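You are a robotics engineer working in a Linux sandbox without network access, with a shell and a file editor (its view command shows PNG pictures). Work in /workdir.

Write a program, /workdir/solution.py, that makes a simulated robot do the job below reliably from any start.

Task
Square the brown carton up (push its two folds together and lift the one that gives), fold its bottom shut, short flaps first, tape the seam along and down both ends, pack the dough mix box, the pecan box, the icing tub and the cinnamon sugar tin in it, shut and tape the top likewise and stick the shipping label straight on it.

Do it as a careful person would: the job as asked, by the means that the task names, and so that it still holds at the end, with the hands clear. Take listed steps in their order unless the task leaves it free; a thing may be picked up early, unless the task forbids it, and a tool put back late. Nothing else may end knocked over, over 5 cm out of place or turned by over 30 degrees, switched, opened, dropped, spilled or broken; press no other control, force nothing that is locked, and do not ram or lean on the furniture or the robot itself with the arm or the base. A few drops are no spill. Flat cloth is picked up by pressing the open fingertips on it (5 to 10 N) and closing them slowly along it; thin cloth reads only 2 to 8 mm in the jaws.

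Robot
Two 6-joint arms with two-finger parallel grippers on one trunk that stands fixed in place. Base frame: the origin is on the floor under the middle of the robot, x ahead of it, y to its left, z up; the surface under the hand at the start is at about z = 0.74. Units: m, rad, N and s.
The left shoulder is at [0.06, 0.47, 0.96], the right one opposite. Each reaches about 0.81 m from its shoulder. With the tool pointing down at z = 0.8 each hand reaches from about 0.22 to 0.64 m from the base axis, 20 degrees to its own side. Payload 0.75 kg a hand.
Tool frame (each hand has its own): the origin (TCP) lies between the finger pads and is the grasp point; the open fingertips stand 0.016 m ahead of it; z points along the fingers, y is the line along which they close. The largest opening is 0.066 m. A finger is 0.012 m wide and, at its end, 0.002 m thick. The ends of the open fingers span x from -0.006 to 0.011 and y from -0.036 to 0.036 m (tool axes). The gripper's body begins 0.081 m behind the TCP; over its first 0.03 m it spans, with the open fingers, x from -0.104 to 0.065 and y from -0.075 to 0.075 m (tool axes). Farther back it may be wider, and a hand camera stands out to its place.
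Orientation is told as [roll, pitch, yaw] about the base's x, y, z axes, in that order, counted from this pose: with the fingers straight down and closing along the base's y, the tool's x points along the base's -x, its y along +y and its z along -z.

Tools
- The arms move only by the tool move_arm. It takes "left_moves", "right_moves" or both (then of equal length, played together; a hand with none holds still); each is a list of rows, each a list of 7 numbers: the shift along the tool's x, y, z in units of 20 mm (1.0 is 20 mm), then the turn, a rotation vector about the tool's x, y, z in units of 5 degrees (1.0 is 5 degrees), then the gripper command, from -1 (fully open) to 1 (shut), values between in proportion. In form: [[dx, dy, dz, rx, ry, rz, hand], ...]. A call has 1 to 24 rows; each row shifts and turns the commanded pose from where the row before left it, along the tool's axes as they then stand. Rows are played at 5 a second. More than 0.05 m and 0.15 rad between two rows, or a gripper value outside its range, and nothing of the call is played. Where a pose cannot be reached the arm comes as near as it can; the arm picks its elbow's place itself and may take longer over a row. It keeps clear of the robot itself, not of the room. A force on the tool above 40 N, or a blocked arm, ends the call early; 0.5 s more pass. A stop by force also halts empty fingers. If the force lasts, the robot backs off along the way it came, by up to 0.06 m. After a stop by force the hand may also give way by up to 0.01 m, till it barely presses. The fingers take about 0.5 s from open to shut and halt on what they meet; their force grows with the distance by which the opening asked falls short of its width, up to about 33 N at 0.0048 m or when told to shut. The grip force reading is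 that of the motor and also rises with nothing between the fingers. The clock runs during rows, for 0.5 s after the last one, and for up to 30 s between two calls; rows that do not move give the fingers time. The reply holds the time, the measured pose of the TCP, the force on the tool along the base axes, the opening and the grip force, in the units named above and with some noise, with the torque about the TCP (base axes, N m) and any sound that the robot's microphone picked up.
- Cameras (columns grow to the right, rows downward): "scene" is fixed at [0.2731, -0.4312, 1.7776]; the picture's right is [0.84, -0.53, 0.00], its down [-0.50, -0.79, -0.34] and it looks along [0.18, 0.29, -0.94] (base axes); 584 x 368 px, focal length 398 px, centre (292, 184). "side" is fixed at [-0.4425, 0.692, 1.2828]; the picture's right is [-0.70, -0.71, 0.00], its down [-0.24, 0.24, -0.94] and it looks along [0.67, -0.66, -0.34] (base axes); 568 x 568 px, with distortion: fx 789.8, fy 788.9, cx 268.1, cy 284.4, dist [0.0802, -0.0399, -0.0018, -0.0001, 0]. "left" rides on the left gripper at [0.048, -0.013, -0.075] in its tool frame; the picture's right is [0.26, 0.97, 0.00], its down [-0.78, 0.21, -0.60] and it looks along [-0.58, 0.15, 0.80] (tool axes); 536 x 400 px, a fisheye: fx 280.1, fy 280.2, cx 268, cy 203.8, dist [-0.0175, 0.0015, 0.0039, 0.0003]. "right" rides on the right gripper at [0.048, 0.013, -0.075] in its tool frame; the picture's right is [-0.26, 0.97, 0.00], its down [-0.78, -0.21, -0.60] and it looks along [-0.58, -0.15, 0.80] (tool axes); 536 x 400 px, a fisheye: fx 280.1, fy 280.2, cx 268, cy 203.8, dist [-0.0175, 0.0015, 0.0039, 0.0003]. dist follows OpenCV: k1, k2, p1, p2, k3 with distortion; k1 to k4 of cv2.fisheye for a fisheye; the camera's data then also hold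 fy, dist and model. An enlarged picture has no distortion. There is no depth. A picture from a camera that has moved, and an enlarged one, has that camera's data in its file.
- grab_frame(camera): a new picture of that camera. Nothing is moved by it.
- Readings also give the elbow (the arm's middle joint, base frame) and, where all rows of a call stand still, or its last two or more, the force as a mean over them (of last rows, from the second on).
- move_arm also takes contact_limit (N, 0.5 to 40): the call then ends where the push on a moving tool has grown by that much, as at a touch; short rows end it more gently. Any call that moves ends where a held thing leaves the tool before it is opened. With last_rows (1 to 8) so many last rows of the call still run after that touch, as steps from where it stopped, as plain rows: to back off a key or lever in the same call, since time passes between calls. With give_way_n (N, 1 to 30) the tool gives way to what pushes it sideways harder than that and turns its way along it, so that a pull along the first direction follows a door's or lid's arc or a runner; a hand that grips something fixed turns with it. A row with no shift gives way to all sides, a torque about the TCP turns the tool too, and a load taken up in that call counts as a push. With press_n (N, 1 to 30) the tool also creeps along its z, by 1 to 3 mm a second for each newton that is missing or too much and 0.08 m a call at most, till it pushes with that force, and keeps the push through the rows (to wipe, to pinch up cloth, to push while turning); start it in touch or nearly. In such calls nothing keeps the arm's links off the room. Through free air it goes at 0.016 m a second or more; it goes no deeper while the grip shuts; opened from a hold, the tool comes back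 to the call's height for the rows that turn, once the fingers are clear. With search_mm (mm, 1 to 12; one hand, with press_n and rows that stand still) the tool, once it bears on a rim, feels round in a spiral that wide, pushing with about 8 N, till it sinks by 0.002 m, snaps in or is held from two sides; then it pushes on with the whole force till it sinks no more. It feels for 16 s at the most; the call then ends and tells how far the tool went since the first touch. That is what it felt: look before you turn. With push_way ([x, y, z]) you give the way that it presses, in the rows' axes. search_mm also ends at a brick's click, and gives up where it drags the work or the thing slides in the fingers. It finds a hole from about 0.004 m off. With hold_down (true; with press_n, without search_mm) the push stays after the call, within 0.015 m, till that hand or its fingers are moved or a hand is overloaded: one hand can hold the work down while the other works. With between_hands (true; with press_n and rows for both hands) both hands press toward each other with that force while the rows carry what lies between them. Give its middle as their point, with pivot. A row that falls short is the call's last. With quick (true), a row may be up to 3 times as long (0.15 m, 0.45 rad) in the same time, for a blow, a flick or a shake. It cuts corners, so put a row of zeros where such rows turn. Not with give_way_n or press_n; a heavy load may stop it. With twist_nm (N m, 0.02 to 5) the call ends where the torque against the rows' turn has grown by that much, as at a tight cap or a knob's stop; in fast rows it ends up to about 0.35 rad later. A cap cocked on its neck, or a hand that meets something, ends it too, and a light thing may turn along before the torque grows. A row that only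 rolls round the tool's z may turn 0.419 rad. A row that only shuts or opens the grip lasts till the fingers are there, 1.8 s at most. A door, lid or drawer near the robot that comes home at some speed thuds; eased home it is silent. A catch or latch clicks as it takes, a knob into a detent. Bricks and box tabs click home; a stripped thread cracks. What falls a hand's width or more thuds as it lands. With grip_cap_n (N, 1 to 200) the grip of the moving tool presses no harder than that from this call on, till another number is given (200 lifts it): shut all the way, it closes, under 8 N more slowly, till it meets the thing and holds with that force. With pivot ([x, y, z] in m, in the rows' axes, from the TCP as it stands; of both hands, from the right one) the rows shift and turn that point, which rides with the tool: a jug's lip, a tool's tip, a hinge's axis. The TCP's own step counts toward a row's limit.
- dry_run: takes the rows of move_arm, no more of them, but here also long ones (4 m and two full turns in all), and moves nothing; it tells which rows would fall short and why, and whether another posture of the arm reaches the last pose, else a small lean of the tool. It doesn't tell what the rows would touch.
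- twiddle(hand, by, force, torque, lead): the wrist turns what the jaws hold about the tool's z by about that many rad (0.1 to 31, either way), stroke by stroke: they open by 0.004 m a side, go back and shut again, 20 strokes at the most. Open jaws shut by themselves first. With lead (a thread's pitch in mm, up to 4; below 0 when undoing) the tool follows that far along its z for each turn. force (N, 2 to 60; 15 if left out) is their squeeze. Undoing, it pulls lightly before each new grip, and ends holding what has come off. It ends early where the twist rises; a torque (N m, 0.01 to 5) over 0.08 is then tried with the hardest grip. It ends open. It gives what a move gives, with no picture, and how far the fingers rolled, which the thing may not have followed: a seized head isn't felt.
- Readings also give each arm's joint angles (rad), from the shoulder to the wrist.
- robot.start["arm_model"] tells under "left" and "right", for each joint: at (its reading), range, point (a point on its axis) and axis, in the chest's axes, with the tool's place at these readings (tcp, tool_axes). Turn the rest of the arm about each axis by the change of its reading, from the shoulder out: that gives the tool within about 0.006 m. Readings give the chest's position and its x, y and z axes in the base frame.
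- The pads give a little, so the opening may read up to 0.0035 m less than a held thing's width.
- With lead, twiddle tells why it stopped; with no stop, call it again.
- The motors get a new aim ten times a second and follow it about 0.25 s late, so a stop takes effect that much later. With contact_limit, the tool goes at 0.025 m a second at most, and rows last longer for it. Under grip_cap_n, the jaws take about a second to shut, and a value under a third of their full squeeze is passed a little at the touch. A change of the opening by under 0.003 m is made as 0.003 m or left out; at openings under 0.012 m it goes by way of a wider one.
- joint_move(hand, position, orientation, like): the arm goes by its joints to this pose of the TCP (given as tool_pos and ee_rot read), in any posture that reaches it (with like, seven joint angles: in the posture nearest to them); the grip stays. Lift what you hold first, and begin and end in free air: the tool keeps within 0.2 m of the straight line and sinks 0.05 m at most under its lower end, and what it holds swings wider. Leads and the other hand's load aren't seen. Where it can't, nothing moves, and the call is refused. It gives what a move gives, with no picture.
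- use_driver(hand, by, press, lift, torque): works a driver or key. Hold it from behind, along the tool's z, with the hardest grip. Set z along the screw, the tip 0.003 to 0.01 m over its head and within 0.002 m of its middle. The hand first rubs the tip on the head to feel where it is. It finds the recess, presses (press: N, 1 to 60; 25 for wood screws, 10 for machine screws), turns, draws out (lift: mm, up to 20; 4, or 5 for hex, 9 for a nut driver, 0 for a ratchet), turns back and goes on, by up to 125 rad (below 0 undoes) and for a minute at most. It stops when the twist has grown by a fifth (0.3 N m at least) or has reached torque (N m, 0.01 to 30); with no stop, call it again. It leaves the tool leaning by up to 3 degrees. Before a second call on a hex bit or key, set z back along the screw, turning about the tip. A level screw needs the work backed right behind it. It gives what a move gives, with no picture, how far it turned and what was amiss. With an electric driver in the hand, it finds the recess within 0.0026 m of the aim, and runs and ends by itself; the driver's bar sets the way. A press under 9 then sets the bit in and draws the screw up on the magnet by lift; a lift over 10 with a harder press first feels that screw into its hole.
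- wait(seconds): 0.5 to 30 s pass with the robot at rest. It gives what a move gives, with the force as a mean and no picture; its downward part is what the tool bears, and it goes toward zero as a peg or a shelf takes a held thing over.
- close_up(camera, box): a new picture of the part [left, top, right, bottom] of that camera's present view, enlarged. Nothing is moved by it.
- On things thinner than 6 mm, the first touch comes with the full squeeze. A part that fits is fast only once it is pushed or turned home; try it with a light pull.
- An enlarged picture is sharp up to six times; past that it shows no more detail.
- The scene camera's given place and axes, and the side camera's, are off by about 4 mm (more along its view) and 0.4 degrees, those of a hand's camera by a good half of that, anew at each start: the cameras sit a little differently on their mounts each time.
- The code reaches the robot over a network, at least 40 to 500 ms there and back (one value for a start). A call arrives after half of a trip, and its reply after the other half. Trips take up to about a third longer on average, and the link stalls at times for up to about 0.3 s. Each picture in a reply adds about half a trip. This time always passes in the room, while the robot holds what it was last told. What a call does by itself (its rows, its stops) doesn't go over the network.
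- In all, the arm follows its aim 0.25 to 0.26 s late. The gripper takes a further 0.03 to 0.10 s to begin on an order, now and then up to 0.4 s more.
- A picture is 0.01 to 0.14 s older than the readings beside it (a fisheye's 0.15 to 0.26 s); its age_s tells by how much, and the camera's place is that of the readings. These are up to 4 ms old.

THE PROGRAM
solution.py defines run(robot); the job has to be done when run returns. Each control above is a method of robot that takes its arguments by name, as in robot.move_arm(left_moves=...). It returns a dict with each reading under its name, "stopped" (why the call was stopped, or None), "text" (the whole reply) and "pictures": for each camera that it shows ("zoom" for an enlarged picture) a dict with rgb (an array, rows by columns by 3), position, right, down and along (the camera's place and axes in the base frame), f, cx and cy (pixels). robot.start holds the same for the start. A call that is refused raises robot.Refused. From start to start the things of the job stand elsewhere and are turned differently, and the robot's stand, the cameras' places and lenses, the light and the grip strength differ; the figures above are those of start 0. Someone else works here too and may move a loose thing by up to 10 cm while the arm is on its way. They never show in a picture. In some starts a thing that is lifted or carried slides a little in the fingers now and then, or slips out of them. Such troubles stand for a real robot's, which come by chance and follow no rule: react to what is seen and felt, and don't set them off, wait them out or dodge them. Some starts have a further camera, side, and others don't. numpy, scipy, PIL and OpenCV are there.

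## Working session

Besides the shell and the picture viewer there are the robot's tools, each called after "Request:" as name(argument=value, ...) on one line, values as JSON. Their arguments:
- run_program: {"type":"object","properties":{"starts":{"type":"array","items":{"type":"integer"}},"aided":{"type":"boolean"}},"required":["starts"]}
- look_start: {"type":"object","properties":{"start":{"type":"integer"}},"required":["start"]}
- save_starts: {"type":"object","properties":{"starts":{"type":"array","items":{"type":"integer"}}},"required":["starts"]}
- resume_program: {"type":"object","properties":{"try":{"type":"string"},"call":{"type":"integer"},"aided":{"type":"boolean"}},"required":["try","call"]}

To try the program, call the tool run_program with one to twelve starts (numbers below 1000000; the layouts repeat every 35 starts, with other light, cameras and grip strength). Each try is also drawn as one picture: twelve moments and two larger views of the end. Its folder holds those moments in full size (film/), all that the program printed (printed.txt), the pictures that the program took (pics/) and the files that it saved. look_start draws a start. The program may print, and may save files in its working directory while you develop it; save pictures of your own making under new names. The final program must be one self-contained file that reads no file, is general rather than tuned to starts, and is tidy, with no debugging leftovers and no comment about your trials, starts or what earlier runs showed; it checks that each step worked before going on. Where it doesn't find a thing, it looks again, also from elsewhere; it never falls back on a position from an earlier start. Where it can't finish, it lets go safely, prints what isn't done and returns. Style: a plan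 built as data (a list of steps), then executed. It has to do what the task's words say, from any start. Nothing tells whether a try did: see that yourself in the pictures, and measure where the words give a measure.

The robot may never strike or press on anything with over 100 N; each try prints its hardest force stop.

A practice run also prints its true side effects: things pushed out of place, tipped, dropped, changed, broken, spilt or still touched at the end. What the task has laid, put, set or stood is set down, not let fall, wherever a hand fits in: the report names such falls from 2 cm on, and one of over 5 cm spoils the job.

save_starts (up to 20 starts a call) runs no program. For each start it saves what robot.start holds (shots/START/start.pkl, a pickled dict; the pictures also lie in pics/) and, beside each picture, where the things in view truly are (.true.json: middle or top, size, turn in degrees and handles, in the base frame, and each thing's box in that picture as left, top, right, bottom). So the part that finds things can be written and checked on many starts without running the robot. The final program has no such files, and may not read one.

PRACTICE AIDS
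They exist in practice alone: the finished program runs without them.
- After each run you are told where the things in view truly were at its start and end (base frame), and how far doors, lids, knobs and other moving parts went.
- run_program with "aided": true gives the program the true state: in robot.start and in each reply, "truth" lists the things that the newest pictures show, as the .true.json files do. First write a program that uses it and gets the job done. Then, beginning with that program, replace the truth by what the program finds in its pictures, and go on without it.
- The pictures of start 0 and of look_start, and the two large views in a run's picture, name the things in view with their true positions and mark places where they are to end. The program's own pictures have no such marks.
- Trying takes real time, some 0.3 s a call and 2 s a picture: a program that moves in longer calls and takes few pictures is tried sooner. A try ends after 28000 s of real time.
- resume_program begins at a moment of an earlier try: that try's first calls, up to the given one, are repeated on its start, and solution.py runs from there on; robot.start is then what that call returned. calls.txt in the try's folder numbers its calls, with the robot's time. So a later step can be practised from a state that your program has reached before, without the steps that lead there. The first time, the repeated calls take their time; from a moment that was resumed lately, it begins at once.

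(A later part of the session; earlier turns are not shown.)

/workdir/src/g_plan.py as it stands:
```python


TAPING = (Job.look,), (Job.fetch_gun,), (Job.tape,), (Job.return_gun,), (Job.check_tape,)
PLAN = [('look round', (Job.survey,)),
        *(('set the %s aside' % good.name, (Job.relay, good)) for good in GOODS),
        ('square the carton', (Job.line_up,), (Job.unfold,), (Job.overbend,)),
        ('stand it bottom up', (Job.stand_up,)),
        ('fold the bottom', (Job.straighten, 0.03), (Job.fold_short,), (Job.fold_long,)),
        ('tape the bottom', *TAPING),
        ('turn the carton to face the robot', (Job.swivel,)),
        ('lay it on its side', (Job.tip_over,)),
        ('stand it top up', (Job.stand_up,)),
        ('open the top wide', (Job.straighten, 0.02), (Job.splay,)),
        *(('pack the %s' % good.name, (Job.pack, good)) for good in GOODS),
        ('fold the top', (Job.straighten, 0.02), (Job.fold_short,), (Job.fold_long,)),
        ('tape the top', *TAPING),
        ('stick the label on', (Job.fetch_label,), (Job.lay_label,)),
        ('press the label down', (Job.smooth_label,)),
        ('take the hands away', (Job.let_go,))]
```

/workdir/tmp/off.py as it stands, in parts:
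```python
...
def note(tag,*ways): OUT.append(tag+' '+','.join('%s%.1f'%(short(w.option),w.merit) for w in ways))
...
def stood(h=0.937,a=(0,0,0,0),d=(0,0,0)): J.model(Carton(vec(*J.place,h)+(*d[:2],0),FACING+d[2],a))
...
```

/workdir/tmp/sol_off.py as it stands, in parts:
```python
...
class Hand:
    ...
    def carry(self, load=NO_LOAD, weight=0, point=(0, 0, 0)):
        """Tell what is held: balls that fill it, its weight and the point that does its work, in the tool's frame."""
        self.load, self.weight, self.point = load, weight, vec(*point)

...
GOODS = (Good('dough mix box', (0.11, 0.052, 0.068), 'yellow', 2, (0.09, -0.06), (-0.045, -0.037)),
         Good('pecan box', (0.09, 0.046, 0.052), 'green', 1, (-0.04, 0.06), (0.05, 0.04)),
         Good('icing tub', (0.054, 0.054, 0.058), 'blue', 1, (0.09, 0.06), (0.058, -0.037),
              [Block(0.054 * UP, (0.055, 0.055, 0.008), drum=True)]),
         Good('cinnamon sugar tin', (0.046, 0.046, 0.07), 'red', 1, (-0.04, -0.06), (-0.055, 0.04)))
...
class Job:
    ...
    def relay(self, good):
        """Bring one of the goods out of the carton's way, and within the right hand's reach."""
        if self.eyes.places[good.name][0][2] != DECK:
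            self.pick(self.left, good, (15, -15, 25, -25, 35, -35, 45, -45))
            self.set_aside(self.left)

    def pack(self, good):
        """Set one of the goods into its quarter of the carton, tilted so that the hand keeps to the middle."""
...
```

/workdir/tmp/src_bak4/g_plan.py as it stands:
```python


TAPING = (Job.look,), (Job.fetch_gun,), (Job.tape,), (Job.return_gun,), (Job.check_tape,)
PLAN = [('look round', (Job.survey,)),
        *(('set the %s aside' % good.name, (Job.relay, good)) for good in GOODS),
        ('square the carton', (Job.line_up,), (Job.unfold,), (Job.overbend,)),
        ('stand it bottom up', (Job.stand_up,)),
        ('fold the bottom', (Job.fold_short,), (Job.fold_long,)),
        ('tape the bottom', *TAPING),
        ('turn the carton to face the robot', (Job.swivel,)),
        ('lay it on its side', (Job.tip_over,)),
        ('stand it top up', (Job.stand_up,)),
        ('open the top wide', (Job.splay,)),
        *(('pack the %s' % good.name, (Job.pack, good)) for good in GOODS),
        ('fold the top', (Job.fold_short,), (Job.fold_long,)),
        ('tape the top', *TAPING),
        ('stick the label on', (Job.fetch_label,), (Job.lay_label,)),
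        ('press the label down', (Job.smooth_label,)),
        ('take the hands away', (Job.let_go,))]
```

View /workdir/tmp/a.png

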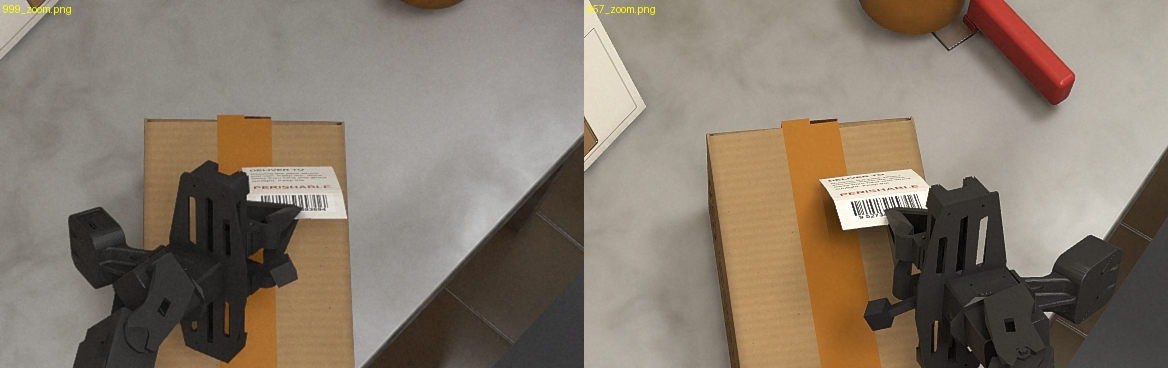

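```bash
cd /workdir; cat > tmp/t_rl.txt <<'P'
J.attempt=0
for g in GOODS: J.relay(g)
OUT.append(str([E.places[g.name][1]%180 for g in GOODS[:2]]))
stood(0.853,(0,0,-25,-25)); J.seen=True
for g in GOODS:
    f,a=E.places[g.name]; E.note(g,f+np.random.default_rng(s).uniform(-0.008,0.008,3)*(1,1,0),a+np.random.default_rng(s).uniform(-6,6)); J.pack(g); J.room.pop(g.name,0); J.right.carry()
OUT[:]=[o for o in OUT if not o.startswith('approach')]
P
(GOODS=1 S='range(0,35,2)' SOL=sol_off.py python3 tmp/off.py "$(cat tmp/t_rl.txt)" > tmp/o1.txt 2>&1 & GOODS=1 S='range(1,35,2)' SOL=sol_off.py python3 tmp/off.py "$(cat tmp/t_rl.txt)" > tmp/o2.txt 2>&1; wait); cat tmp/o1.txt tmp/o2.txt | sed 's/|.*//' | tr '\n' ';' | cut -c1-1500; echo; tmp/final.sh; cp solution.py tmp/final_v3.py
```

```text
0 [150, 150] ;2 [150, 150] ;4 [150, 150] ;6 [150, 150] ;8 [150, 150] ;10 [150, 150] ;12 [150, 150] ;14 [150, 150] ;16 [150, 150] ;18 [150, 150] ;20 [150, 150] ;22 [150, 150] ;24 [150, 150] ;26 [150, 150] ;28 [150, 150] ;30 [150, 150] ;32 [150, 150] ;34 [150, 150] ;1 [150, 150] ;3 [150, 150] ;5 [150, 150] ;7 [150, 150] ;9 [150, 150] ;11 [150, 150] ;13 [150, 150] ;15 [150, 150] ;17 [150, 150] ;19 [150, 150] ;21 [150, 150] ;23 [150, 150] ;25 [150, 150] ;27 [150, 150] ;29 [150, 150] ;31 [150, 150] ;33 [150, 150] ;

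undefined set()
unused [] ['RADIUS', '_']
unread attrs []
imports unused []
2124 lines; longest 146
```

Request:
run_program(starts=[280,281,283,287,290,291,292,300,303,307,312,313])

```text
start 280: the program ran to its end; ended at 1462 s after 1014 calls; force stops 0; side effects: none; picture: runs/137_start280/film.png
truly, at the start (base frame, m): brown carton middle [0.46, -0.235, 0.742], turned -90.0 degrees; dough mix box middle [0.326, 0.091, 0.779], turned 71.0 degrees; brown carton inside top [0.41, -0.235, 0.828], turned -90.0 degrees; pecan box middle [0.447, 0.145, 0.771], turned 71.0 degrees; icing tub middle [0.4, 0.035, 0.774], turned 68.0 degrees; cinnamon sugar tin middle [0.369, 0.198, 0.78], turned 68.0 degrees; shipping label middle [0.564, 0.01, 0.815], turned -90.0 degrees; packing board middle [0.385, 0.114, 0.742], turned 68.0 degrees; brown carton left bottom flap middle [0.365, -0.2, 0.749], turned to 0.0 degrees (shut 90.0, open 0.0); brown carton front bottom flap middle [0.361, -0.235, 0.742], turned to 0.0 degrees (shut 90.0, open 0.0); brown carton left wall middle [0.46, -0.2, 0.749], turned to 2.0 degrees (shut 90.0, open 0.0); brown carton back bottom flap middle [0.361, -0.405, 0.752], turned to 0.0 degrees (shut 90.0, open 0.0); brown carton left top flap middle [0.555, -0.2, 0.749], turned to 0.0 degrees (shut 90.0, open 0.0); label feeder middle [0.59, 0.01, 0.777], turned -90.0 degrees; brown carton front top flap middle [0.559, -0.235, 0.742], turned to 0.0 degrees (shut 90.0, open 0.0); brown carton back wall middle [0.46, -0.405, 0.752], turned to 178.0 degrees (shut 90.0, open 0.0)
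truly, at the end (base frame, m): brown carton middle [0.46, -0.117, 0.797], turned -45.0 degrees; dough mix box middle [0.402, -0.246, 0.781], turned 136.0 degrees; brown carton inside top [0.399, -0.179, 0.748], turned -45.0 degrees; pecan box middle [0.395, -0.112, 0.773], turned -42.0 degrees; icing tub middle [0.337, -0.163, 0.776], turned 25.0 degrees; shipping label middle [0.377, -0.206, 0.855], turned -135.0 degrees; brown carton back top flap middle [0.365, -0.207, 0.853], turned to 90.1 degrees (shut 90.0, open 0.0); brown carton back wall middle [0.335, -0.237, 0.797], turned to 88.7 degrees (shut 90.0, open 0.0); brown carton right top flap middle [0.454, -0.232, 0.849], turned to 89.9 degrees (shut 90.0, open 0.0); brown carton right wall middle [0.484, -0.263, 0.797], turned to 91.3 degrees (shut 90.0, open 0.0); brown carton left top flap middle [0.341, -0.123, 0.849], turned to 89.9 degrees (shut 90.0, open 0.0); brown carton front top flap middle [0.43, -0.148, 0.853], turned to 90.2 degrees (shut 90.0, open 0.0); red tape gun middle [0.489, -0.664, 0.769], turned 10.0 degrees; brown carton back bottom flap middle [0.365, -0.207, 0.742], turned to 90.0 degrees (shut 90.0, open 0.0); brown carton right bottom flap middle [0.454, -0.232, 0.745], turned to 89.7 degrees (shut 90.0, open 0.0)
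truly, parts that move: brown carton left bottom flap turns from 90 (shut) to 0 (open) degrees: 0 at the start, 0 to 103.4 on the way, 89.7 at the end; brown carton front bottom flap turns from 90 (shut) to 0 (open) degrees: 0 at the start, -1.5 to 90.3 on the way, 90 at the end; brown carton left wall turns from 90 (shut) to 0 (open) degrees: 2 at the start, 2 to 135 on the way, 91.3 at the end; brown carton back bottom flap turns from 90 (shut) to 0 (open) degrees: 0 at the start, -15.1 to 90.3 on the way, 90 at the end; brown carton left top flap turns from 90 (shut) to 0 (open) degrees: 0 at the start, 0 to 103.2 on the way, 89.9 at the end; brown carton front top flap turns from 90 (shut) to 0 (open) degrees: 0 at the start, -48.4 to 90.3 on the way, 90.2 at the end; brown carton back wall turns from 90 (shut) to 0 (open) degrees: 178 at the start, 45 to 178 on the way, 88.7 at the end; brown carton right bottom flap turns from 90 (shut) to 0 (open) degrees: -0 at the start, -0 to 94 on the way, 89.7 at the end
The carton is packed, taped and labelled.

start 281: the program ran to its end; ended at 1536 s after 1202 calls; force stops 0; side effects: none; picture: runs/137_start281/film.png
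truly, at the start (base frame, m): brown carton middle [0.374, -0.141, 0.742], turned -92.0 degrees; dough mix box middle [0.4, 0.148, 0.779], turned -90.0 degrees; brown carton inside top [0.324, -0.14, 0.828], turned -92.0 degrees; pecan box middle [0.303, 0.058, 0.771], turned -90.0 degrees; icing tub middle [0.311, 0.178, 0.774], turned -93.0 degrees; cinnamon sugar tin middle [0.393, 0.033, 0.78], turned -93.0 degrees; shipping label middle [0.515, 0.062, 0.815], turned -115.0 degrees; packing board middle [0.351, 0.108, 0.742], turned -93.0 degrees; label feeder middle [0.539, 0.051, 0.777], turned -115.0 degrees; brown carton front bottom flap middle [0.275, -0.138, 0.742], turned to 0.0 degrees (shut 90.0, open 0.0); brown carton left bottom flap middle [0.28, -0.103, 0.749], turned to 0.0 degrees (shut 90.0, open 0.0); brown carton back bottom flap middle [0.269, -0.308, 0.752], turned to 0.0 degrees (shut 90.0, open 0.0); brown carton left wall middle [0.375, -0.106, 0.749], turned to 2.0 degrees (shut 90.0, open 0.0); brown carton back wall middle [0.368, -0.311, 0.752], turned to 178.0 degrees (shut 90.0, open 0.0); brown carton right bottom flap middle [0.272, -0.343, 0.745], turned to -0.0 degrees (shut 90.0, open 0.0); brown carton right wall middle [0.367, -0.347, 0.745], turned to 2.0 degrees (shut 90.0, open 0.0)
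truly, at the end (base frame, m): brown carton middle [0.46, -0.111, 0.797], turned -44.0 degrees; dough mix box middle [0.401, -0.24, 0.781], turned -43.0 degrees; brown carton inside top [0.4, -0.174, 0.748], turned -44.0 degrees; pecan box middle [0.39, -0.109, 0.773], turned 136.0 degrees; icing tub middle [0.335, -0.161, 0.776], turned -137.0 degrees; cinnamon sugar tin middle [0.466, -0.185, 0.782], turned -52.0 degrees; shipping label middle [0.376, -0.202, 0.855], turned -134.0 degrees; brown carton back top flap middle [0.367, -0.203, 0.853], turned to 90.1 degrees (shut 90.0, open 0.0); brown carton back wall middle [0.337, -0.234, 0.797], turned to 88.6 degrees (shut 90.0, open 0.0); red tape gun middle [0.454, -0.557, 0.769], turned 29.0 degrees; brown carton right top flap middle [0.456, -0.226, 0.849], turned to 89.9 degrees (shut 90.0, open 0.0); brown carton right wall middle [0.486, -0.257, 0.797], turned to 91.4 degrees (shut 90.0, open 0.0); brown carton left top flap middle [0.341, -0.119, 0.849], turned to 89.9 degrees (shut 90.0, open 0.0); brown carton front top flap middle [0.43, -0.143, 0.853], turned to 90.2 degrees (shut 90.0, open 0.0); brown carton back bottom flap middle [0.367, -0.203, 0.742], turned to 90.0 degrees (shut 90.0, open 0.0); brown carton right bottom flap middle [0.456, -0.226, 0.745], turned to 89.7 degrees (shut 90.0, open 0.0)
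truly, parts that move: brown carton front bottom flap turns from 90 (shut) to 0 (open) degrees: 0 at the start, -1.4 to 90.3 on the way, 90 at the end; brown carton left bottom flap turns from 90 (shut) to 0 (open) degrees: 0 at the start, 0 to 101 on the way, 89.7 at the end; brown carton back bottom flap turns from 90 (shut) to 0 (open) degrees: 0 at the start, -14.8 to 90.3 on the way, 90 at the end; brown carton left wall turns from 90 (shut) to 0 (open) degrees: 2 at the start, 2 to 135 on the way, 91.4 at the end; brown carton back wall turns from 90 (shut) to 0 (open) degrees: 178 at the start, 45 to 178 on the way, 88.6 at the end; brown carton right bottom flap turns from 90 (shut) to 0 (open) degrees: -0 at the start, -0 to 95.2 on the way, 89.7 at the end; brown carton right wall turns from 90 (shut) to 0 (open) degrees: 2 at the start, 2 to 135 on the way, 91.4 at the end; brown carton left top flap turns from 90 (shut) to 0 (open) degrees: 0 at the start, 0 to 101 on the way, 89.9 at the end
Setback: the dough mix box does not stay in its place.
Setback: the dough mix box does not stay in its place.
Setback: the dough mix box does not stay in its place.
Setback: the dough mix box does not stay in its place.
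Setback: the dough mix box does not stay in its place.
The carton is packed, taped and labelled.

start 283: the program ran to its end; ended at 1420 s after 985 calls; force stops 0; side effects: none; picture: runs/137_start283/film.png
truly, at the start (base frame, m): brown carton middle [0.457, -0.083, 0.742], turned -89.0 degrees; dough mix box middle [0.44, 0.229, 0.779], turned -87.0 degrees; brown carton inside top [0.408, -0.084, 0.828], turned -89.0 degrees; pecan box middle [0.348, 0.135, 0.771], turned -87.0 degrees; icing tub middle [0.35, 0.255, 0.774], turned -90.0 degrees; cinnamon sugar tin middle [0.44, 0.114, 0.78], turned -90.0 degrees; shipping label middle [0.556, 0.182, 0.815], turned -80.0 degrees; brown carton front bottom flap middle [0.359, -0.085, 0.742], turned to 0.0 degrees (shut 90.0, open 0.0); brown carton left bottom flap middle [0.362, -0.049, 0.749], turned to 0.0 degrees (shut 90.0, open 0.0); brown carton back bottom flap middle [0.361, -0.254, 0.752], turned to 0.0 degrees (shut 90.0, open 0.0); brown carton left wall middle [0.457, -0.048, 0.749], turned to 2.0 degrees (shut 90.0, open 0.0); brown carton back wall middle [0.459, -0.253, 0.752], turned to 178.0 degrees (shut 90.0, open 0.0); brown carton front top flap middle [0.556, -0.082, 0.742], turned to 0.0 degrees (shut 90.0, open 0.0); brown carton left top flap middle [0.552, -0.047, 0.749], turned to 0.0 degrees (shut 90.0, open 0.0); brown carton back top flap middle [0.558, -0.252, 0.752], turned to 0.0 degrees (shut 90.0, open 0.0); packing board middle [0.394, 0.187, 0.742], turned -90.0 degrees
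truly, at the end (base frame, m): brown carton middle [0.462, -0.116, 0.797], turned -44.0 degrees; dough mix box middle [0.403, -0.242, 0.781], turned -43.0 degrees; brown carton inside top [0.402, -0.178, 0.748], turned -44.0 degrees; pecan box middle [0.392, -0.119, 0.773], turned 137.0 degrees; icing tub middle [0.338, -0.165, 0.776], turned -135.0 degrees; cinnamon sugar tin middle [0.463, -0.194, 0.782], turned -48.0 degrees; shipping label middle [0.372, -0.206, 0.855], turned -135.0 degrees; brown carton back top flap middle [0.368, -0.206, 0.853], turned to 90.1 degrees (shut 90.0, open 0.0); brown carton back wall middle [0.338, -0.237, 0.797], turned to 88.4 degrees (shut 90.0, open 0.0); brown carton right top flap middle [0.457, -0.23, 0.849], turned to 89.9 degrees (shut 90.0, open 0.0); red tape gun middle [0.483, -0.479, 0.769], turned -20.0 degrees; brown carton right wall middle [0.487, -0.261, 0.797], turned to 91.6 degrees (shut 90.0, open 0.0); brown carton left top flap middle [0.343, -0.122, 0.849], turned to 89.9 degrees (shut 90.0, open 0.0); brown carton front top flap middle [0.432, -0.147, 0.853], turned to 90.2 degrees (shut 90.0, open 0.0); brown carton back bottom flap middle [0.368, -0.206, 0.742], turned to 90.0 degrees (shut 90.0, open 0.0); packing board middle [0.394, 0.187, 0.742], turned -90.0 degrees
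truly, parts that move: brown carton front bottom flap turns from 90 (shut) to 0 (open) degrees: 0 at the start, -1.5 to 90.3 on the way, 90 at the end; brown carton left bottom flap turns from 90 (shut) to 0 (open) degrees: 0 at the start, 0 to 105.3 on the way, 89.7 at the end; brown carton back bottom flap turns from 90 (shut) to 0 (open) degrees: 0 at the start, -16.5 to 90.3 on the way, 90 at the end; brown carton left wall turns from 90 (shut) to 0 (open) degrees: 2 at the start, 2 to 135 on the way, 91.6 at the end; brown carton back wall turns from 90 (shut) to 0 (open) degrees: 178 at the start, 45 to 178 on the way, 88.4 at the end; brown carton front top flap turns from 90 (shut) to 0 (open) degrees: 0 at the start, -48.2 to 90.3 on the way, 90.2 at the end; brown carton left top flap turns from 90 (shut) to 0 (open) degrees: 0 at the start, 0 to 105.4 on the way, 89.9 at the end; brown carton back top flap turns from 90 (shut) to 0 (open) degrees: 0 at the start, -51.9 to 90.3 on the way, 90.1 at the end
The carton is packed, taped and labelled.

start 287: the program ran to its end; ended at 1387 s after 1071 calls; force stops 0; side effects: none; picture: runs/137_start287/film.png
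truly, at the start (base frame, m): brown carton middle [0.516, -0.155, 0.742], turned -101.0 degrees; dough mix box middle [0.317, 0.114, 0.779], turned 82.0 degrees; brown carton inside top [0.467, -0.145, 0.828], turned -101.0 degrees; pecan box middle [0.426, 0.189, 0.771], turned 82.0 degrees; icing tub middle [0.4, 0.071, 0.774], turned 79.0 degrees; cinnamon sugar tin middle [0.339, 0.226, 0.78], turned 79.0 degrees; shipping label middle [0.553, 0.182, 0.815], turned -98.0 degrees; packing board middle [0.37, 0.147, 0.742], turned 79.0 degrees; brown carton left bottom flap middle [0.429, -0.102, 0.749], turned to 0.0 degrees (shut 90.0, open 0.0); brown carton front bottom flap middle [0.419, -0.136, 0.742], turned to 0.0 degrees (shut 90.0, open 0.0); brown carton back bottom flap middle [0.387, -0.303, 0.752], turned to 0.0 degrees (shut 90.0, open 0.0); brown carton left wall middle [0.522, -0.12, 0.749], turned to 2.0 degrees (shut 90.0, open 0.0); brown carton right bottom flap middle [0.384, -0.338, 0.745], turned to -0.0 degrees (shut 90.0, open 0.0); label feeder middle [0.579, 0.178, 0.777], turned -98.0 degrees; brown carton back wall middle [0.484, -0.322, 0.752], turned to 178.0 degrees (shut 90.0, open 0.0); brown carton left top flap middle [0.616, -0.138, 0.749], turned to 0.0 degrees (shut 90.0, open 0.0)
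truly, at the end (base frame, m): brown carton middle [0.455, -0.115, 0.797], turned -45.0 degrees; dough mix box middle [0.392, -0.237, 0.781], turned 136.0 degrees; brown carton inside top [0.394, -0.176, 0.748], turned -45.0 degrees; pecan box middle [0.38, -0.111, 0.773], turned -43.0 degrees; icing tub middle [0.324, -0.16, 0.776], turned 36.0 degrees; cinnamon sugar tin middle [0.457, -0.183, 0.782], turned 126.0 degrees; shipping label middle [0.368, -0.2, 0.855], turned -135.0 degrees; brown carton back top flap middle [0.36, -0.205, 0.853], turned to 90.1 degrees (shut 90.0, open 0.0); brown carton back wall middle [0.33, -0.235, 0.797], turned to 88.6 degrees (shut 90.0, open 0.0); brown carton right top flap middle [0.449, -0.23, 0.849], turned to 89.9 degrees (shut 90.0, open 0.0); brown carton right wall middle [0.479, -0.261, 0.797], turned to 91.4 degrees (shut 90.0, open 0.0); red tape gun middle [0.503, -0.603, 0.769], turned 5.0 degrees; brown carton left top flap middle [0.335, -0.12, 0.849], turned to 89.9 degrees (shut 90.0, open 0.0); brown carton front top flap middle [0.424, -0.145, 0.853], turned to 90.2 degrees (shut 90.0, open 0.0); brown carton back bottom flap middle [0.36, -0.205, 0.742], turned to 90.0 degrees (shut 90.0, open 0.0); brown carton right bottom flap middle [0.449, -0.23, 0.745], turned to 89.7 degrees (shut 90.0, open 0.0)
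truly, parts that move: brown carton left bottom flap turns from 90 (shut) to 0 (open) degrees: 0 at the start, 0 to 102.6 on the way, 89.7 at the end; brown carton front bottom flap turns from 90 (shut) to 0 (open) degrees: 0 at the start, -1.4 to 90.3 on the way, 90 at the end; brown carton back bottom flap turns from 90 (shut) to 0 (open) degrees: 0 at the start, -27 to 90.3 on the way, 90 at the end; brown carton left wall turns from 90 (shut) to 0 (open) degrees: 2 at the start, 2 to 135 on the way, 91.4 at the end; brown carton right bottom flap turns from 90 (shut) to 0 (open) degrees: -0 at the start, -0 to 97.5 on the way, 89.7 at the end; brown carton back wall turns from 90 (shut) to 0 (open) degrees: 178 at the start, 45 to 178 on the way, 88.6 at the end; brown carton left top flap turns from 90 (shut) to 0 (open) degrees: 0 at the start, -0.1 to 102.2 on the way, 89.9 at the end; brown carton front top flap turns from 90 (shut) to 0 (open) degrees: 0 at the start, -44.4 to 90.3 on the way, 90.2 at the end
The carton is packed, taped and labelled.

start 290: the program ran to its end; ended at 1436 s after 1016 calls; force stops 1, the hardest at 43 N; side effects: none; picture: runs/137_start290/film.png
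truly, at the start (base frame, m): brown carton middle [0.454, -0.195, 0.742], turned -126.0 degrees; dough mix box middle [0.293, 0.089, 0.779], turned 82.0 degrees; brown carton inside top [0.414, -0.166, 0.828], turned -126.0 degrees; pecan box middle [0.402, 0.164, 0.771], turned 82.0 degrees; icing tub middle [0.376, 0.047, 0.774], turned 79.0 degrees; cinnamon sugar tin middle [0.315, 0.201, 0.78], turned 79.0 degrees; shipping label middle [0.545, 0.036, 0.815], turned -91.0 degrees; packing board middle [0.346, 0.122, 0.742], turned 79.0 degrees; brown carton front bottom flap middle [0.375, -0.137, 0.742], turned to 0.0 degrees (shut 90.0, open 0.0); brown carton left bottom flap middle [0.398, -0.111, 0.749], turned to 0.0 degrees (shut 90.0, open 0.0); brown carton left wall middle [0.475, -0.167, 0.749], turned to 2.0 degrees (shut 90.0, open 0.0); label feeder middle [0.571, 0.035, 0.777], turned -91.0 degrees; brown carton back bottom flap middle [0.274, -0.274, 0.752], turned to 0.0 degrees (shut 90.0, open 0.0); brown carton back wall middle [0.354, -0.332, 0.752], turned to 178.0 degrees (shut 90.0, open 0.0); brown carton right bottom flap middle [0.257, -0.305, 0.745], turned to -0.0 degrees (shut 90.0, open 0.0); brown carton left top flap middle [0.552, -0.223, 0.749], turned to 0.0 degrees (shut 90.0, open 0.0)
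truly, at the end (base frame, m): brown carton middle [0.454, -0.108, 0.797], turned -42.0 degrees; dough mix box middle [0.401, -0.237, 0.781], turned 139.0 degrees; brown carton inside top [0.397, -0.173, 0.748], turned -42.0 degrees; pecan box middle [0.382, -0.111, 0.773], turned -41.0 degrees; icing tub middle [0.326, -0.161, 0.776], turned 38.0 degrees; cinnamon sugar tin middle [0.465, -0.18, 0.782], turned 128.0 degrees; shipping label middle [0.376, -0.202, 0.855], turned -132.0 degrees; brown carton back top flap middle [0.365, -0.203, 0.853], turned to 90.1 degrees (shut 90.0, open 0.0); brown carton back wall middle [0.336, -0.235, 0.797], turned to 88.7 degrees (shut 90.0, open 0.0); brown carton right top flap middle [0.455, -0.223, 0.849], turned to 89.9 degrees (shut 90.0, open 0.0); red tape gun middle [0.451, -0.66, 0.769], turned 26.0 degrees; brown carton right wall middle [0.486, -0.252, 0.797], turned to 91.3 degrees (shut 90.0, open 0.0); brown carton left top flap middle [0.336, -0.12, 0.849], turned to 89.9 degrees (shut 90.0, open 0.0); brown carton front top flap middle [0.426, -0.14, 0.853], turned to 90.2 degrees (shut 90.0, open 0.0); brown carton back bottom flap middle [0.365, -0.203, 0.742], turned to 90.0 degrees (shut 90.0, open 0.0); brown carton right bottom flap middle [0.455, -0.223, 0.745], turned to 89.7 degrees (shut 90.0, open 0.0)
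truly, parts that move: brown carton front bottom flap turns from 90 (shut) to 0 (open) degrees: 0 at the start, -1.4 to 90.3 on the way, 90 at the end; brown carton left bottom flap turns from 90 (shut) to 0 (open) degrees: 0 at the start, -0.3 to 105.4 on the way, 89.7 at the end; brown carton left wall turns from 90 (shut) to 0 (open) degrees: 2 at the start, 2 to 135 on the way, 91.3 at the end; brown carton back bottom flap turns from 90 (shut) to 0 (open) degrees: 0 at the start, -27.7 to 90.3 on the way, 90 at the end; brown carton back wall turns from 90 (shut) to 0 (open) degrees: 178 at the start, 45 to 178 on the way, 88.7 at the end; brown carton right bottom flap turns from 90 (shut) to 0 (open) degrees: -0 at the start, -0 to 97.6 on the way, 89.7 at the end; brown carton left top flap turns from 90 (shut) to 0 (open) degrees: 0 at the start, 0 to 105.3 on the way, 89.9 at the end; brown carton front top flap turns from 90 (shut) to 0 (open) degrees: 0 at the start, -47.7 to 90.3 on the way, 90.2 at the end
Setback: a move was stopped: stopped in row 10 (right hand): the force on the tool passed its limit at 43 N (the readings are from after the stop); the commanded pose is now the measured one.
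The carton is packed, taped and labelled.

start 291: the program ran to its end; ended at 504 s after 344 calls; force stops 0; side effects: kit mix is still touched; kit pecans is still touched; kit icing is still touched; kit sugar is still touched; picture: runs/137_start291/film.png
truly, at the start (base frame, m): brown carton middle [0.41, -0.135, 0.742], turned -90.0 degrees; dough mix box middle [0.417, 0.149, 0.779], turned -82.0 degrees; brown carton inside top [0.36, -0.135, 0.828], turned -90.0 degrees; pecan box middle [0.333, 0.046, 0.771], turned -82.0 degrees; icing tub middle [0.326, 0.166, 0.774], turned -85.0 degrees; cinnamon sugar tin middle [0.427, 0.034, 0.78], turned -85.0 degrees; shipping label middle [0.514, 0.11, 0.815], turned -90.0 degrees; brown carton left bottom flap middle [0.315, -0.1, 0.749], turned to 0.0 degrees (shut 90.0, open 0.0); brown carton front bottom flap middle [0.311, -0.135, 0.742], turned to 0.0 degrees (shut 90.0, open 0.0); brown carton left wall middle [0.41, -0.1, 0.749], turned to 2.0 degrees (shut 90.0, open 0.0); packing board middle [0.375, 0.102, 0.742], turned -85.0 degrees; brown carton back bottom flap middle [0.311, -0.305, 0.752], turned to 0.0 degrees (shut 90.0, open 0.0); brown carton back wall middle [0.41, -0.305, 0.752], turned to 178.0 degrees (shut 90.0, open 0.0); brown carton right bottom flap middle [0.315, -0.34, 0.745], turned to -0.0 degrees (shut 90.0, open 0.0); brown carton left top flap middle [0.505, -0.1, 0.749], turned to 0.0 degrees (shut 90.0, open 0.0); brown carton front top flap middle [0.509, -0.135, 0.742], turned to 0.0 degrees (shut 90.0, open 0.0)
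truly, at the end (base frame, m): brown carton middle [0.407, -0.163, 0.742], turned -90.0 degrees; dough mix box middle [0.087, -0.061, 0.867], turned -30.0 degrees; brown carton inside top [0.357, -0.163, 0.828], turned -90.0 degrees; pecan box middle [-0.047, 0.061, 0.859], turned 150.0 degrees; icing tub middle [0.082, 0.059, 0.862], turned -89.0 degrees; cinnamon sugar tin middle [-0.049, -0.057, 0.868], turned -176.0 degrees; shipping label middle [0.514, 0.11, 0.815], turned -90.0 degrees; brown carton right bottom flap middle [0.313, -0.28, 0.828], turned to 0.0 degrees (shut 90.0, open 0.0); brown carton right wall middle [0.408, -0.279, 0.829], turned to 93.7 degrees (shut 90.0, open 0.0); brown carton back bottom flap middle [0.308, -0.152, 0.915], turned to 0.0 degrees (shut 90.0, open 0.0); red tape gun middle [0.43, -0.56, 0.769], turned 10.0 degrees; brown carton back wall middle [0.407, -0.152, 0.915], turned to 86.3 degrees (shut 90.0, open 0.0); brown carton right top flap middle [0.503, -0.279, 0.828], turned to 0.0 degrees (shut 90.0, open 0.0); brown carton back top flap middle [0.506, -0.151, 0.915], turned to 0.0 degrees (shut 90.0, open 0.0); brown carton front bottom flap middle [0.308, -0.163, 0.742], turned to 0.0 degrees (shut 90.0, open 0.0)
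truly, parts that move: brown carton left bottom flap turns from 90 (shut) to 0 (open) degrees: 0 at the start, 0 to 0 on the way, -0 at the end; brown carton front bottom flap turns from 90 (shut) to 0 (open) degrees: 0 at the start, 0 to 0 on the way, 0 at the end; brown carton left wall turns from 90 (shut) to 0 (open) degrees: 2 at the start, 2 to 135 on the way, 93.7 at the end; brown carton back bottom flap turns from 90 (shut) to 0 (open) degrees: 0 at the start, 0 to 0 on the way, 0 at the end; brown carton back wall turns from 90 (shut) to 0 (open) degrees: 178 at the start, 45 to 178 on the way, 86.3 at the end; brown carton right bottom flap turns from 90 (shut) to 0 (open) degrees: -0 at the start, -0 to -0 on the way, 0 at the end; brown carton left top flap turns from 90 (shut) to 0 (open) degrees: 0 at the start, 0 to 0 on the way, -0 at the end; brown carton front top flap turns from 90 (shut) to 0 (open) degrees: 0 at the start, 0 to 0.2 on the way, 0.2 at the end
Setback: the carton is not to be seen as it should be.
Setback: the carton is not to be seen as it should be.
Setback: the carton is not to be seen as it should be.
Setback: the carton is not to be seen as it should be.
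Setback: the carton is not to be seen as it should be.
Setback: the carton is not to be seen as it should be.
Setback: the carton is not to be seen as it should be.
Could not square the carton: the carton is not to be seen as it should be.
Not done: square the carton; stand it bottom up; fold the bottom; tape the bottom; turn the carton to face the robot; lay it on its side; stand it top up; open the top wide; pack the dough mix box; pack the pecan box; pack the icing tub; pack the cinnamon sugar tin; fold the top; tape the top; stick the label on; press the label down.

start 292: the program ran to its end; ended at 1803 s after 1028 calls; force stops 0; side effects: none; picture: runs/137_start292/film.png
truly, at the start (base frame, m): brown carton middle [0.453, -0.168, 0.742], turned -105.0 degrees; dough mix box middle [0.394, 0.144, 0.779], turned -91.0 degrees; brown carton inside top [0.405, -0.155, 0.828], turned -105.0 degrees; pecan box middle [0.296, 0.055, 0.771], turned -91.0 degrees; icing tub middle [0.306, 0.175, 0.774], turned -94.0 degrees; cinnamon sugar tin middle [0.386, 0.029, 0.78], turned -94.0 degrees; shipping label middle [0.51, 0.106, 0.815], turned -75.0 degrees; brown carton left bottom flap middle [0.37, -0.11, 0.749], turned to 0.0 degrees (shut 90.0, open 0.0); brown carton front bottom flap middle [0.358, -0.143, 0.742], turned to 0.0 degrees (shut 90.0, open 0.0); brown carton left wall middle [0.462, -0.134, 0.749], turned to 2.0 degrees (shut 90.0, open 0.0); brown carton back bottom flap middle [0.315, -0.307, 0.752], turned to 0.0 degrees (shut 90.0, open 0.0); brown carton back wall middle [0.41, -0.332, 0.752], turned to 178.0 degrees (shut 90.0, open 0.0); brown carton left top flap middle [0.554, -0.158, 0.749], turned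 to 0.0 degrees (shut 90.0, open 0.0); brown carton front top flap middle [0.549, -0.193, 0.742], turned to 0.0 degrees (shut 90.0, open 0.0); packing board middle [0.345, 0.104, 0.742], turned -94.0 degrees; brown carton right bottom flap middle [0.309, -0.342, 0.745], turned to -0.0 degrees (shut 90.0, open 0.0)
truly, at the end (base frame, m): brown carton middle [0.459, -0.128, 0.797], turned -44.0 degrees; dough mix box middle [0.396, -0.255, 0.781], turned -41.0 degrees; brown carton inside top [0.399, -0.19, 0.748], turned -44.0 degrees; pecan box middle [0.389, -0.122, 0.773], turned 139.0 degrees; icing tub middle [0.332, -0.173, 0.776], turned -134.0 degrees; cinnamon sugar tin middle [0.46, -0.205, 0.782], turned -54.0 degrees; shipping label middle [0.376, -0.22, 0.855], turned -135.0 degrees; brown carton back top flap middle [0.365, -0.218, 0.853], turned to 90.1 degrees (shut 90.0, open 0.0); brown carton back wall middle [0.335, -0.249, 0.797], turned to 88.5 degrees (shut 90.0, open 0.0); brown carton right top flap middle [0.455, -0.243, 0.849], turned to 89.9 degrees (shut 90.0, open 0.0); red tape gun middle [0.48, -0.605, 0.769], turned 20.0 degrees; brown carton right wall middle [0.485, -0.274, 0.797], turned to 91.5 degrees (shut 90.0, open 0.0); brown carton left top flap middle [0.34, -0.135, 0.849], turned to 89.9 degrees (shut 90.0, open 0.0); brown carton front top flap middle [0.429, -0.159, 0.853], turned to 90.2 degrees (shut 90.0, open 0.0); brown carton back bottom flap middle [0.365, -0.218, 0.742], turned to 90.0 degrees (shut 90.0, open 0.0); brown carton right bottom flap middle [0.455, -0.243, 0.745], turned to 89.7 degrees (shut 90.0, open 0.0)
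truly, parts that move: brown carton left bottom flap turns from 90 (shut) to 0 (open) degrees: 0 at the start, -0.7 to 102.7 on the way, 89.7 at the end; brown carton front bottom flap turns from 90 (shut) to 0 (open) degrees: 0 at the start, -1.4 to 90.3 on the way, 90 at the end; brown carton left wall turns from 90 (shut) to 0 (open) degrees: 2 at the start, 2 to 135 on the way, 91.5 at the end; brown carton back bottom flap turns from 90 (shut) to 0 (open) degrees: 0 at the start, -14.6 to 90.3 on the way, 90 at the end; brown carton back wall turns from 90 (shut) to 0 (open) degrees: 178 at the start, 45 to 178 on the way, 88.5 at the end; brown carton left top flap turns from 90 (shut) to 0 (open) degrees: 0 at the start, -0.4 to 103.7 on the way, 89.9 at the end; brown carton front top flap turns from 90 (shut) to 0 (open) degrees: 0 at the start, -53 to 90.3 on the way, 90.2 at the end; brown carton right bottom flap turns from 90 (shut) to 0 (open) degrees: -0 at the start, -0 to 93.7 on the way, 89.7 at the end
The carton is packed, taped and labelled.

start 300: the program ran to its end; ended at 1500 s after 1010 calls; force stops 0; side effects: none; picture: runs/137_start300/film.png
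truly, at the start (base frame, m): brown carton middle [0.431, -0.182, 0.742], turned -85.0 degrees; dough mix box middle [0.318, 0.087, 0.779], turned 79.0 degrees; brown carton inside top [0.382, -0.186, 0.828], turned -85.0 degrees; pecan box middle [0.431, 0.157, 0.771], turned 79.0 degrees; icing tub middle [0.4, 0.041, 0.774], turned 76.0 degrees; cinnamon sugar tin middle [0.347, 0.198, 0.78], turned 76.0 degrees; shipping label middle [0.555, 0.049, 0.815], turned -99.0 degrees; packing board middle [0.374, 0.117, 0.742], turned 76.0 degrees; brown carton left bottom flap middle [0.334, -0.155, 0.749], turned to 0.0 degrees (shut 90.0, open 0.0); brown carton front bottom flap middle [0.333, -0.19, 0.742], turned to 0.0 degrees (shut 90.0, open 0.0); brown carton left wall middle [0.428, -0.147, 0.749], turned to 2.0 degrees (shut 90.0, open 0.0); brown carton back bottom flap middle [0.347, -0.359, 0.752], turned to 0.0 degrees (shut 90.0, open 0.0); brown carton left top flap middle [0.523, -0.139, 0.749], turned to 0.0 degrees (shut 90.0, open 0.0); brown carton back wall middle [0.446, -0.351, 0.752], turned to 178.0 degrees (shut 90.0, open 0.0); brown carton front top flap middle [0.53, -0.173, 0.742], turned to 0.0 degrees (shut 90.0, open 0.0); label feeder middle [0.58, 0.044, 0.777], turned -99.0 degrees
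truly, at the end (base frame, m): brown carton middle [0.446, -0.119, 0.797], turned -44.0 degrees; dough mix box middle [0.391, -0.243, 0.781], turned 138.0 degrees; brown carton inside top [0.386, -0.182, 0.748], turned -44.0 degrees; pecan box middle [0.379, -0.116, 0.773], turned -39.0 degrees; icing tub middle [0.324, -0.168, 0.776], turned 35.0 degrees; cinnamon sugar tin middle [0.452, -0.193, 0.782], turned 126.0 degrees; shipping label middle [0.362, -0.208, 0.855], turned -134.0 degrees; brown carton back top flap middle [0.353, -0.211, 0.853], turned to 90.1 degrees (shut 90.0, open 0.0); brown carton back wall middle [0.323, -0.242, 0.797], turned to 88.7 degrees (shut 90.0, open 0.0); red tape gun middle [0.43, -0.565, 0.769], turned 0.0 degrees; brown carton right top flap middle [0.442, -0.234, 0.849], turned to 89.9 degrees (shut 90.0, open 0.0); brown carton right wall middle [0.473, -0.265, 0.797], turned to 91.3 degrees (shut 90.0, open 0.0); brown carton left top flap middle [0.327, -0.127, 0.849], turned to 89.9 degrees (shut 90.0, open 0.0); brown carton front top flap middle [0.416, -0.15, 0.853], turned to 90.2 degrees (shut 90.0, open 0.0); brown carton back bottom flap middle [0.353, -0.211, 0.742], turned to 90.0 degrees (shut 90.0, open 0.0); brown carton right bottom flap middle [0.442, -0.234, 0.745], turned to 89.7 degrees (shut 90.0, open 0.0)
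truly, parts that move: brown carton left bottom flap turns from 90 (shut) to 0 (open) degrees: 0 at the start, 0 to 103.5 on the way, 89.7 at the end; brown carton front bottom flap turns from 90 (shut) to 0 (open) degrees: 0 at the start, -1.5 to 90.3 on the way, 90 at the end; brown carton left wall turns from 90 (shut) to 0 (open) degrees: 2 at the start, 2 to 135 on the way, 91.3 at the end; brown carton back bottom flap turns from 90 (shut) to 0 (open) degrees: 0 at the start, -26.9 to 90.3 on the way, 90 at the end; brown carton left top flap turns from 90 (shut) to 0 (open) degrees: 0 at the start, -0.6 to 103.3 on the way, 89.9 at the end; brown carton back wall turns from 90 (shut) to 0 (open) degrees: 178 at the start, 45 to 178 on the way, 88.7 at the end; brown carton front top flap turns from 90 (shut) to 0 (open) degrees: 0 at the start, -49.2 to 90.3 on the way, 90.2 at the end; brown carton right bottom flap turns from 90 (shut) to 0 (open) degrees: -0 at the start, -0.1 to 97.1 on the way, 89.7 at the end
The carton is packed, taped and labelled.

start 303: the program ran to its end; ended at 921 s after 614 calls; force stops 0; side effects: kit mix is still touched; kit pecans is still touched; kit icing is still touched; kit sugar is still touched; picture: runs/137_start303/film.png
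truly, at the start (base frame, m): dough mix box middle [0.321, 0.147, 0.779], turned 115.0 degrees; brown carton inside top [0.401, -0.133, 0.828], turned -114.0 degrees; pecan box middle [0.371, 0.269, 0.771], turned 115.0 degrees; icing tub middle [0.414, 0.157, 0.774], turned 112.0 degrees; cinnamon sugar tin middle [0.279, 0.254, 0.78], turned 112.0 degrees; shipping label middle [0.549, 0.126, 0.815], turned -106.0 degrees; brown carton left bottom flap middle [0.374, -0.082, 0.749], turned to 0.0 degrees (shut 90.0, open 0.0); brown carton front bottom flap middle [0.356, -0.112, 0.742], turned to 0.0 degrees (shut 90.0, open 0.0); brown carton back bottom flap middle [0.286, -0.267, 0.752], turned to 0.0 degrees (shut 90.0, open 0.0); brown carton left wall middle [0.46, -0.121, 0.749], turned to 2.0 degrees (shut 90.0, open 0.0); packing board middle [0.348, 0.204, 0.742], turned 112.0 degrees; brown carton right bottom flap middle [0.275, -0.301, 0.745], turned to -0.0 degrees (shut 90.0, open 0.0); brown carton back wall middle [0.376, -0.308, 0.752], turned to 178.0 degrees (shut 90.0, open 0.0); brown carton right wall middle [0.362, -0.34, 0.745], turned to 2.0 degrees (shut 90.0, open 0.0); brown carton left top flap middle [0.547, -0.16, 0.749], turned to 0.0 degrees (shut 90.0, open 0.0); brown carton front top flap middle [0.536, -0.194, 0.742], turned to 0.0 degrees (shut 90.0, open 0.0)
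truly, at the end (base frame, m): brown carton middle [0.368, -0.253, 0.881], turned -36.0 degrees; dough mix box middle [0.087, -0.06, 0.867], turned 150.0 degrees; brown carton inside top [0.42, -0.183, 0.931], turned -36.0 degrees; pecan box middle [-0.042, 0.06, 0.859], turned -31.0 degrees; icing tub middle [0.09, 0.06, 0.862], turned 112.0 degrees; cinnamon sugar tin middle [-0.044, -0.059, 0.868], turned 22.0 degrees; shipping label middle [0.549, 0.126, 0.815], turned -106.0 degrees; brown carton front bottom flap middle [0.394, -0.218, 0.937], turned to 90.2 degrees (shut 90.0, open 0.0); brown carton right bottom flap middle [0.48, -0.229, 0.933], turned to 90.0 degrees (shut 90.0, open 0.0); brown carton front top flap middle [0.368, -0.253, 0.783], turned to -0.8 degrees (shut 90.0, open 0.0); brown carton left bottom flap middle [0.355, -0.133, 0.933], turned to 90.0 degrees (shut 90.0, open 0.0); brown carton right wall middle [0.516, -0.253, 0.881], turned to 92.1 degrees (shut 90.0, open 0.0); brown carton back bottom flap middle [0.44, -0.144, 0.937], turned to 90.3 degrees (shut 90.0, open 0.0); brown carton left wall middle [0.319, -0.109, 0.881], turned to 92.1 degrees (shut 90.0, open 0.0); packing board middle [0.348, 0.204, 0.742], turned 112.0 degrees; brown carton right top flap middle [0.515, -0.253, 0.787], turned to -0.0 degrees (shut 90.0, open 0.0)
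truly, parts that move: brown carton left bottom flap turns from 90 (shut) to 0 (open) degrees: 0 at the start, 0 to 103.9 on the way, 90 at the end; brown carton front bottom flap turns from 90 (shut) to 0 (open) degrees: 0 at the start, -1.5 to 90.3 on the way, 90.2 at the end; brown carton back bottom flap turns from 90 (shut) to 0 (open) degrees: 0 at the start, -26.7 to 90.3 on the way, 90.3 at the end; brown carton left wall turns from 90 (shut) to 0 (open) degrees: 2 at the start, 2 to 135 on the way, 92.1 at the end; brown carton right bottom flap turns from 90 (shut) to 0 (open) degrees: -0 at the start, -0 to 95.8 on the way, 90 at the end; brown carton back wall turns from 90 (shut) to 0 (open) degrees: 178 at the start, 45 to 178 on the way, 87.9 at the end; brown carton right wall turns from 90 (shut) to 0 (open) degrees: 2 at the start, 2 to 135 on the way, 92.1 at the end; brown carton left top flap turns from 90 (shut) to 0 (open) degrees: 0 at the start, 0 to 0 on the way, 0 at the end
Setback: the right arm was stopped on its way: stopped (right hand): the held thing left the tool; the commanded pose is now the measured one.
Setback: the right hand has no free way within its reach.
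Setback: the right hand has no free way within its reach.
Setback: the right hand has no free way within its reach.
Setback: the right hand has no free way within its reach.
Setback: the right hand has no free way within its reach.
Setback: the right hand has no free way within its reach.
Could not tape the bottom: the right hand has no free way within its reach.
Not done: tape the bottom; turn the carton to face the robot; lay it on its side; stand it top up; open the top wide; pack the dough mix box; pack the pecan box; pack the icing tub; pack the cinnamon sugar tin; fold the top; tape the top; stick the label on; press the label down.

start 307: the program ran to its end; ended at 1480 s after 978 calls; force stops 0; side effects: none; picture: runs/137_start307/film.png
truly, at the start (base frame, m): brown carton middle [0.51, -0.035, 0.742], turned -90.0 degrees; dough mix box middle [0.503, 0.298, 0.779], turned -90.0 degrees; brown carton inside top [0.46, -0.035, 0.828], turned -90.0 degrees; pecan box middle [0.406, 0.209, 0.771], turned -90.0 degrees; icing tub middle [0.415, 0.329, 0.774], turned -93.0 degrees; cinnamon sugar tin middle [0.497, 0.184, 0.78], turned -93.0 degrees; shipping label middle [0.614, 0.21, 0.815], turned -90.0 degrees; brown carton left bottom flap middle [0.415, 0.0, 0.749], turned to 0.0 degrees (shut 90.0, open 0.0); brown carton front bottom flap middle [0.411, -0.035, 0.742], turned to 0.0 degrees (shut 90.0, open 0.0); brown carton back bottom flap middle [0.411, -0.205, 0.752], turned to 0.0 degrees (shut 90.0, open 0.0); brown carton left wall middle [0.51, 0.0, 0.749], turned to 2.0 degrees (shut 90.0, open 0.0); brown carton right bottom flap middle [0.415, -0.24, 0.745], turned to -0.0 degrees (shut 90.0, open 0.0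); packing board middle [0.455, 0.258, 0.742], turned -93.0 degrees; brown carton back wall middle [0.51, -0.205, 0.752], turned to 178.0 degrees (shut 90.0, open 0.0); brown carton right wall middle [0.51, -0.24, 0.745], turned to 2.0 degrees (shut 90.0, open 0.0); brown carton left top flap middle [0.605, 0.0, 0.749], turned to 0.0 degrees (shut 90.0, open 0.0)
truly, at the end (base frame, m): brown carton middle [0.494, -0.121, 0.797], turned -44.0 degrees; dough mix box middle [0.434, -0.246, 0.781], turned -41.0 degrees; brown carton inside top [0.434, -0.184, 0.748], turned -44.0 degrees; pecan box middle [0.422, -0.121, 0.773], turned 138.0 degrees; icing tub middle [0.365, -0.17, 0.776], turned -135.0 degrees; cinnamon sugar tin middle [0.499, -0.194, 0.782], turned -75.0 degrees; shipping label middle [0.406, -0.209, 0.855], turned -134.0 degrees; brown carton back top flap middle [0.401, -0.213, 0.853], turned to 90.1 degrees (shut 90.0, open 0.0); brown carton back wall middle [0.371, -0.244, 0.797], turned to 88.7 degrees (shut 90.0, open 0.0); brown carton right top flap middle [0.49, -0.236, 0.849], turned to 89.9 degrees (shut 90.0, open 0.0); red tape gun middle [0.538, -0.46, 0.769], turned 12.0 degrees; brown carton right wall middle [0.521, -0.266, 0.797], turned to 91.3 degrees (shut 90.0, open 0.0); brown carton left top flap middle [0.375, -0.129, 0.849], turned to 89.9 degrees (shut 90.0, open 0.0); packing board middle [0.455, 0.258, 0.742], turned -93.0 degrees; brown carton back bottom flap middle [0.401, -0.213, 0.742], turned to 90.0 degrees (shut 90.0, open 0.0); brown carton front top flap middle [0.464, -0.152, 0.853], turned to 90.2 degrees (shut 90.0, open 0.0)
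truly, parts that move: brown carton left bottom flap turns from 90 (shut) to 0 (open) degrees: 0 at the start, 0 to 104.1 on the way, 89.7 at the end; brown carton front bottom flap turns from 90 (shut) to 0 (open) degrees: 0 at the start, -1.4 to 90.3 on the way, 90 at the end; brown carton back bottom flap turns from 90 (shut) to 0 (open) degrees: 0 at the start, -16 to 90.3 on the way, 90 at the end; brown carton left wall turns from 90 (shut) to 0 (open) degrees: 2 at the start, 2 to 135 on the way, 91.3 at the end; brown carton right bottom flap turns from 90 (shut) to 0 (open) degrees: -0 at the start, -0 to 99.7 on the way, 89.7 at the end; brown carton back wall turns from 90 (shut) to 0 (open) degrees: 178 at the start, 45 to 178 on the way, 88.7 at the end; brown carton right wall turns from 90 (shut) to 0 (open) degrees: 2 at the start, 2 to 135 on the way, 91.3 at the end; brown carton left top flap turns from 90 (shut) to 0 (open) degrees: 0 at the start, 0 to 105.2 on the way, 89.9 at the end
Setback: the fold does not give.
The carton is packed, taped and labelled.

start 312: the program ran to its end; ended at 1281 s after 988 calls; force stops 0; side effects: none; picture: runs/137_start312/film.png
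truly, at the start (base frame, m): brown carton middle [0.357, -0.199, 0.742], turned -85.0 degrees; dough mix box middle [0.293, 0.12, 0.779], turned 88.0 degrees; brown carton inside top [0.308, -0.204, 0.828], turned -85.0 degrees; pecan box middle [0.393, 0.207, 0.771], turned 88.0 degrees; icing tub middle [0.38, 0.087, 0.774], turned 85.0 degrees; cinnamon sugar tin middle [0.303, 0.235, 0.78], turned 85.0 degrees; shipping label middle [0.559, 0.024, 0.815], turned -81.0 degrees; brown carton left wall middle [0.354, -0.164, 0.749], turned to 2.0 degrees (shut 90.0, open 0.0); brown carton left bottom flap middle [0.26, -0.173, 0.749], turned to 0.0 degrees (shut 90.0, open 0.0); brown carton front bottom flap middle [0.259, -0.208, 0.742], turned to 0.0 degrees (shut 90.0, open 0.0); brown carton left top flap middle [0.449, -0.155, 0.749], turned to 0.0 degrees (shut 90.0, open 0.0); brown carton front top flap middle [0.456, -0.19, 0.742], turned to 0.0 degrees (shut 90.0, open 0.0); packing board middle [0.342, 0.159, 0.742], turned 85.0 degrees; brown carton back wall middle [0.374, -0.368, 0.752], turned to 178.0 degrees (shut 90.0, open 0.0); brown carton back bottom flap middle [0.275, -0.378, 0.752], turned to 0.0 degrees (shut 90.0, open 0.0); brown carton back top flap middle [0.472, -0.359, 0.752], turned to 0.0 degrees (shut 90.0, open 0.0)
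truly, at the end (base frame, m): brown carton middle [0.451, -0.101, 0.797], turned -42.0 degrees; dough mix box middle [0.399, -0.228, 0.781], turned 141.0 degrees; brown carton inside top [0.394, -0.166, 0.748], turned -42.0 degrees; pecan box middle [0.382, -0.099, 0.773], turned -41.0 degrees; icing tub middle [0.33, -0.151, 0.776], turned 43.0 degrees; cinnamon sugar tin middle [0.46, -0.172, 0.782], turned 132.0 degrees; shipping label middle [0.369, -0.193, 0.855], turned -132.0 degrees; brown carton back top flap middle [0.361, -0.196, 0.853], turned to 90.1 degrees (shut 90.0, open 0.0); brown carton back wall middle [0.333, -0.228, 0.797], turned to 88.6 degrees (shut 90.0, open 0.0); red tape gun middle [0.433, -0.614, 0.769], turned 26.0 degrees; brown carton right top flap middle [0.451, -0.216, 0.849], turned to 89.9 degrees (shut 90.0, open 0.0); brown carton right wall middle [0.483, -0.246, 0.797], turned to 91.4 degrees (shut 90.0, open 0.0); brown carton left top flap middle [0.332, -0.113, 0.849], turned to 89.9 degrees (shut 90.0, open 0.0); brown carton front top flap middle [0.422, -0.133, 0.853], turned to 90.2 degrees (shut 90.0, open 0.0); brown carton back bottom flap middle [0.361, -0.196, 0.742], turned to 90.0 degrees (shut 90.0, open 0.0); packing board middle [0.342, 0.159, 0.742], turned 85.0 degrees
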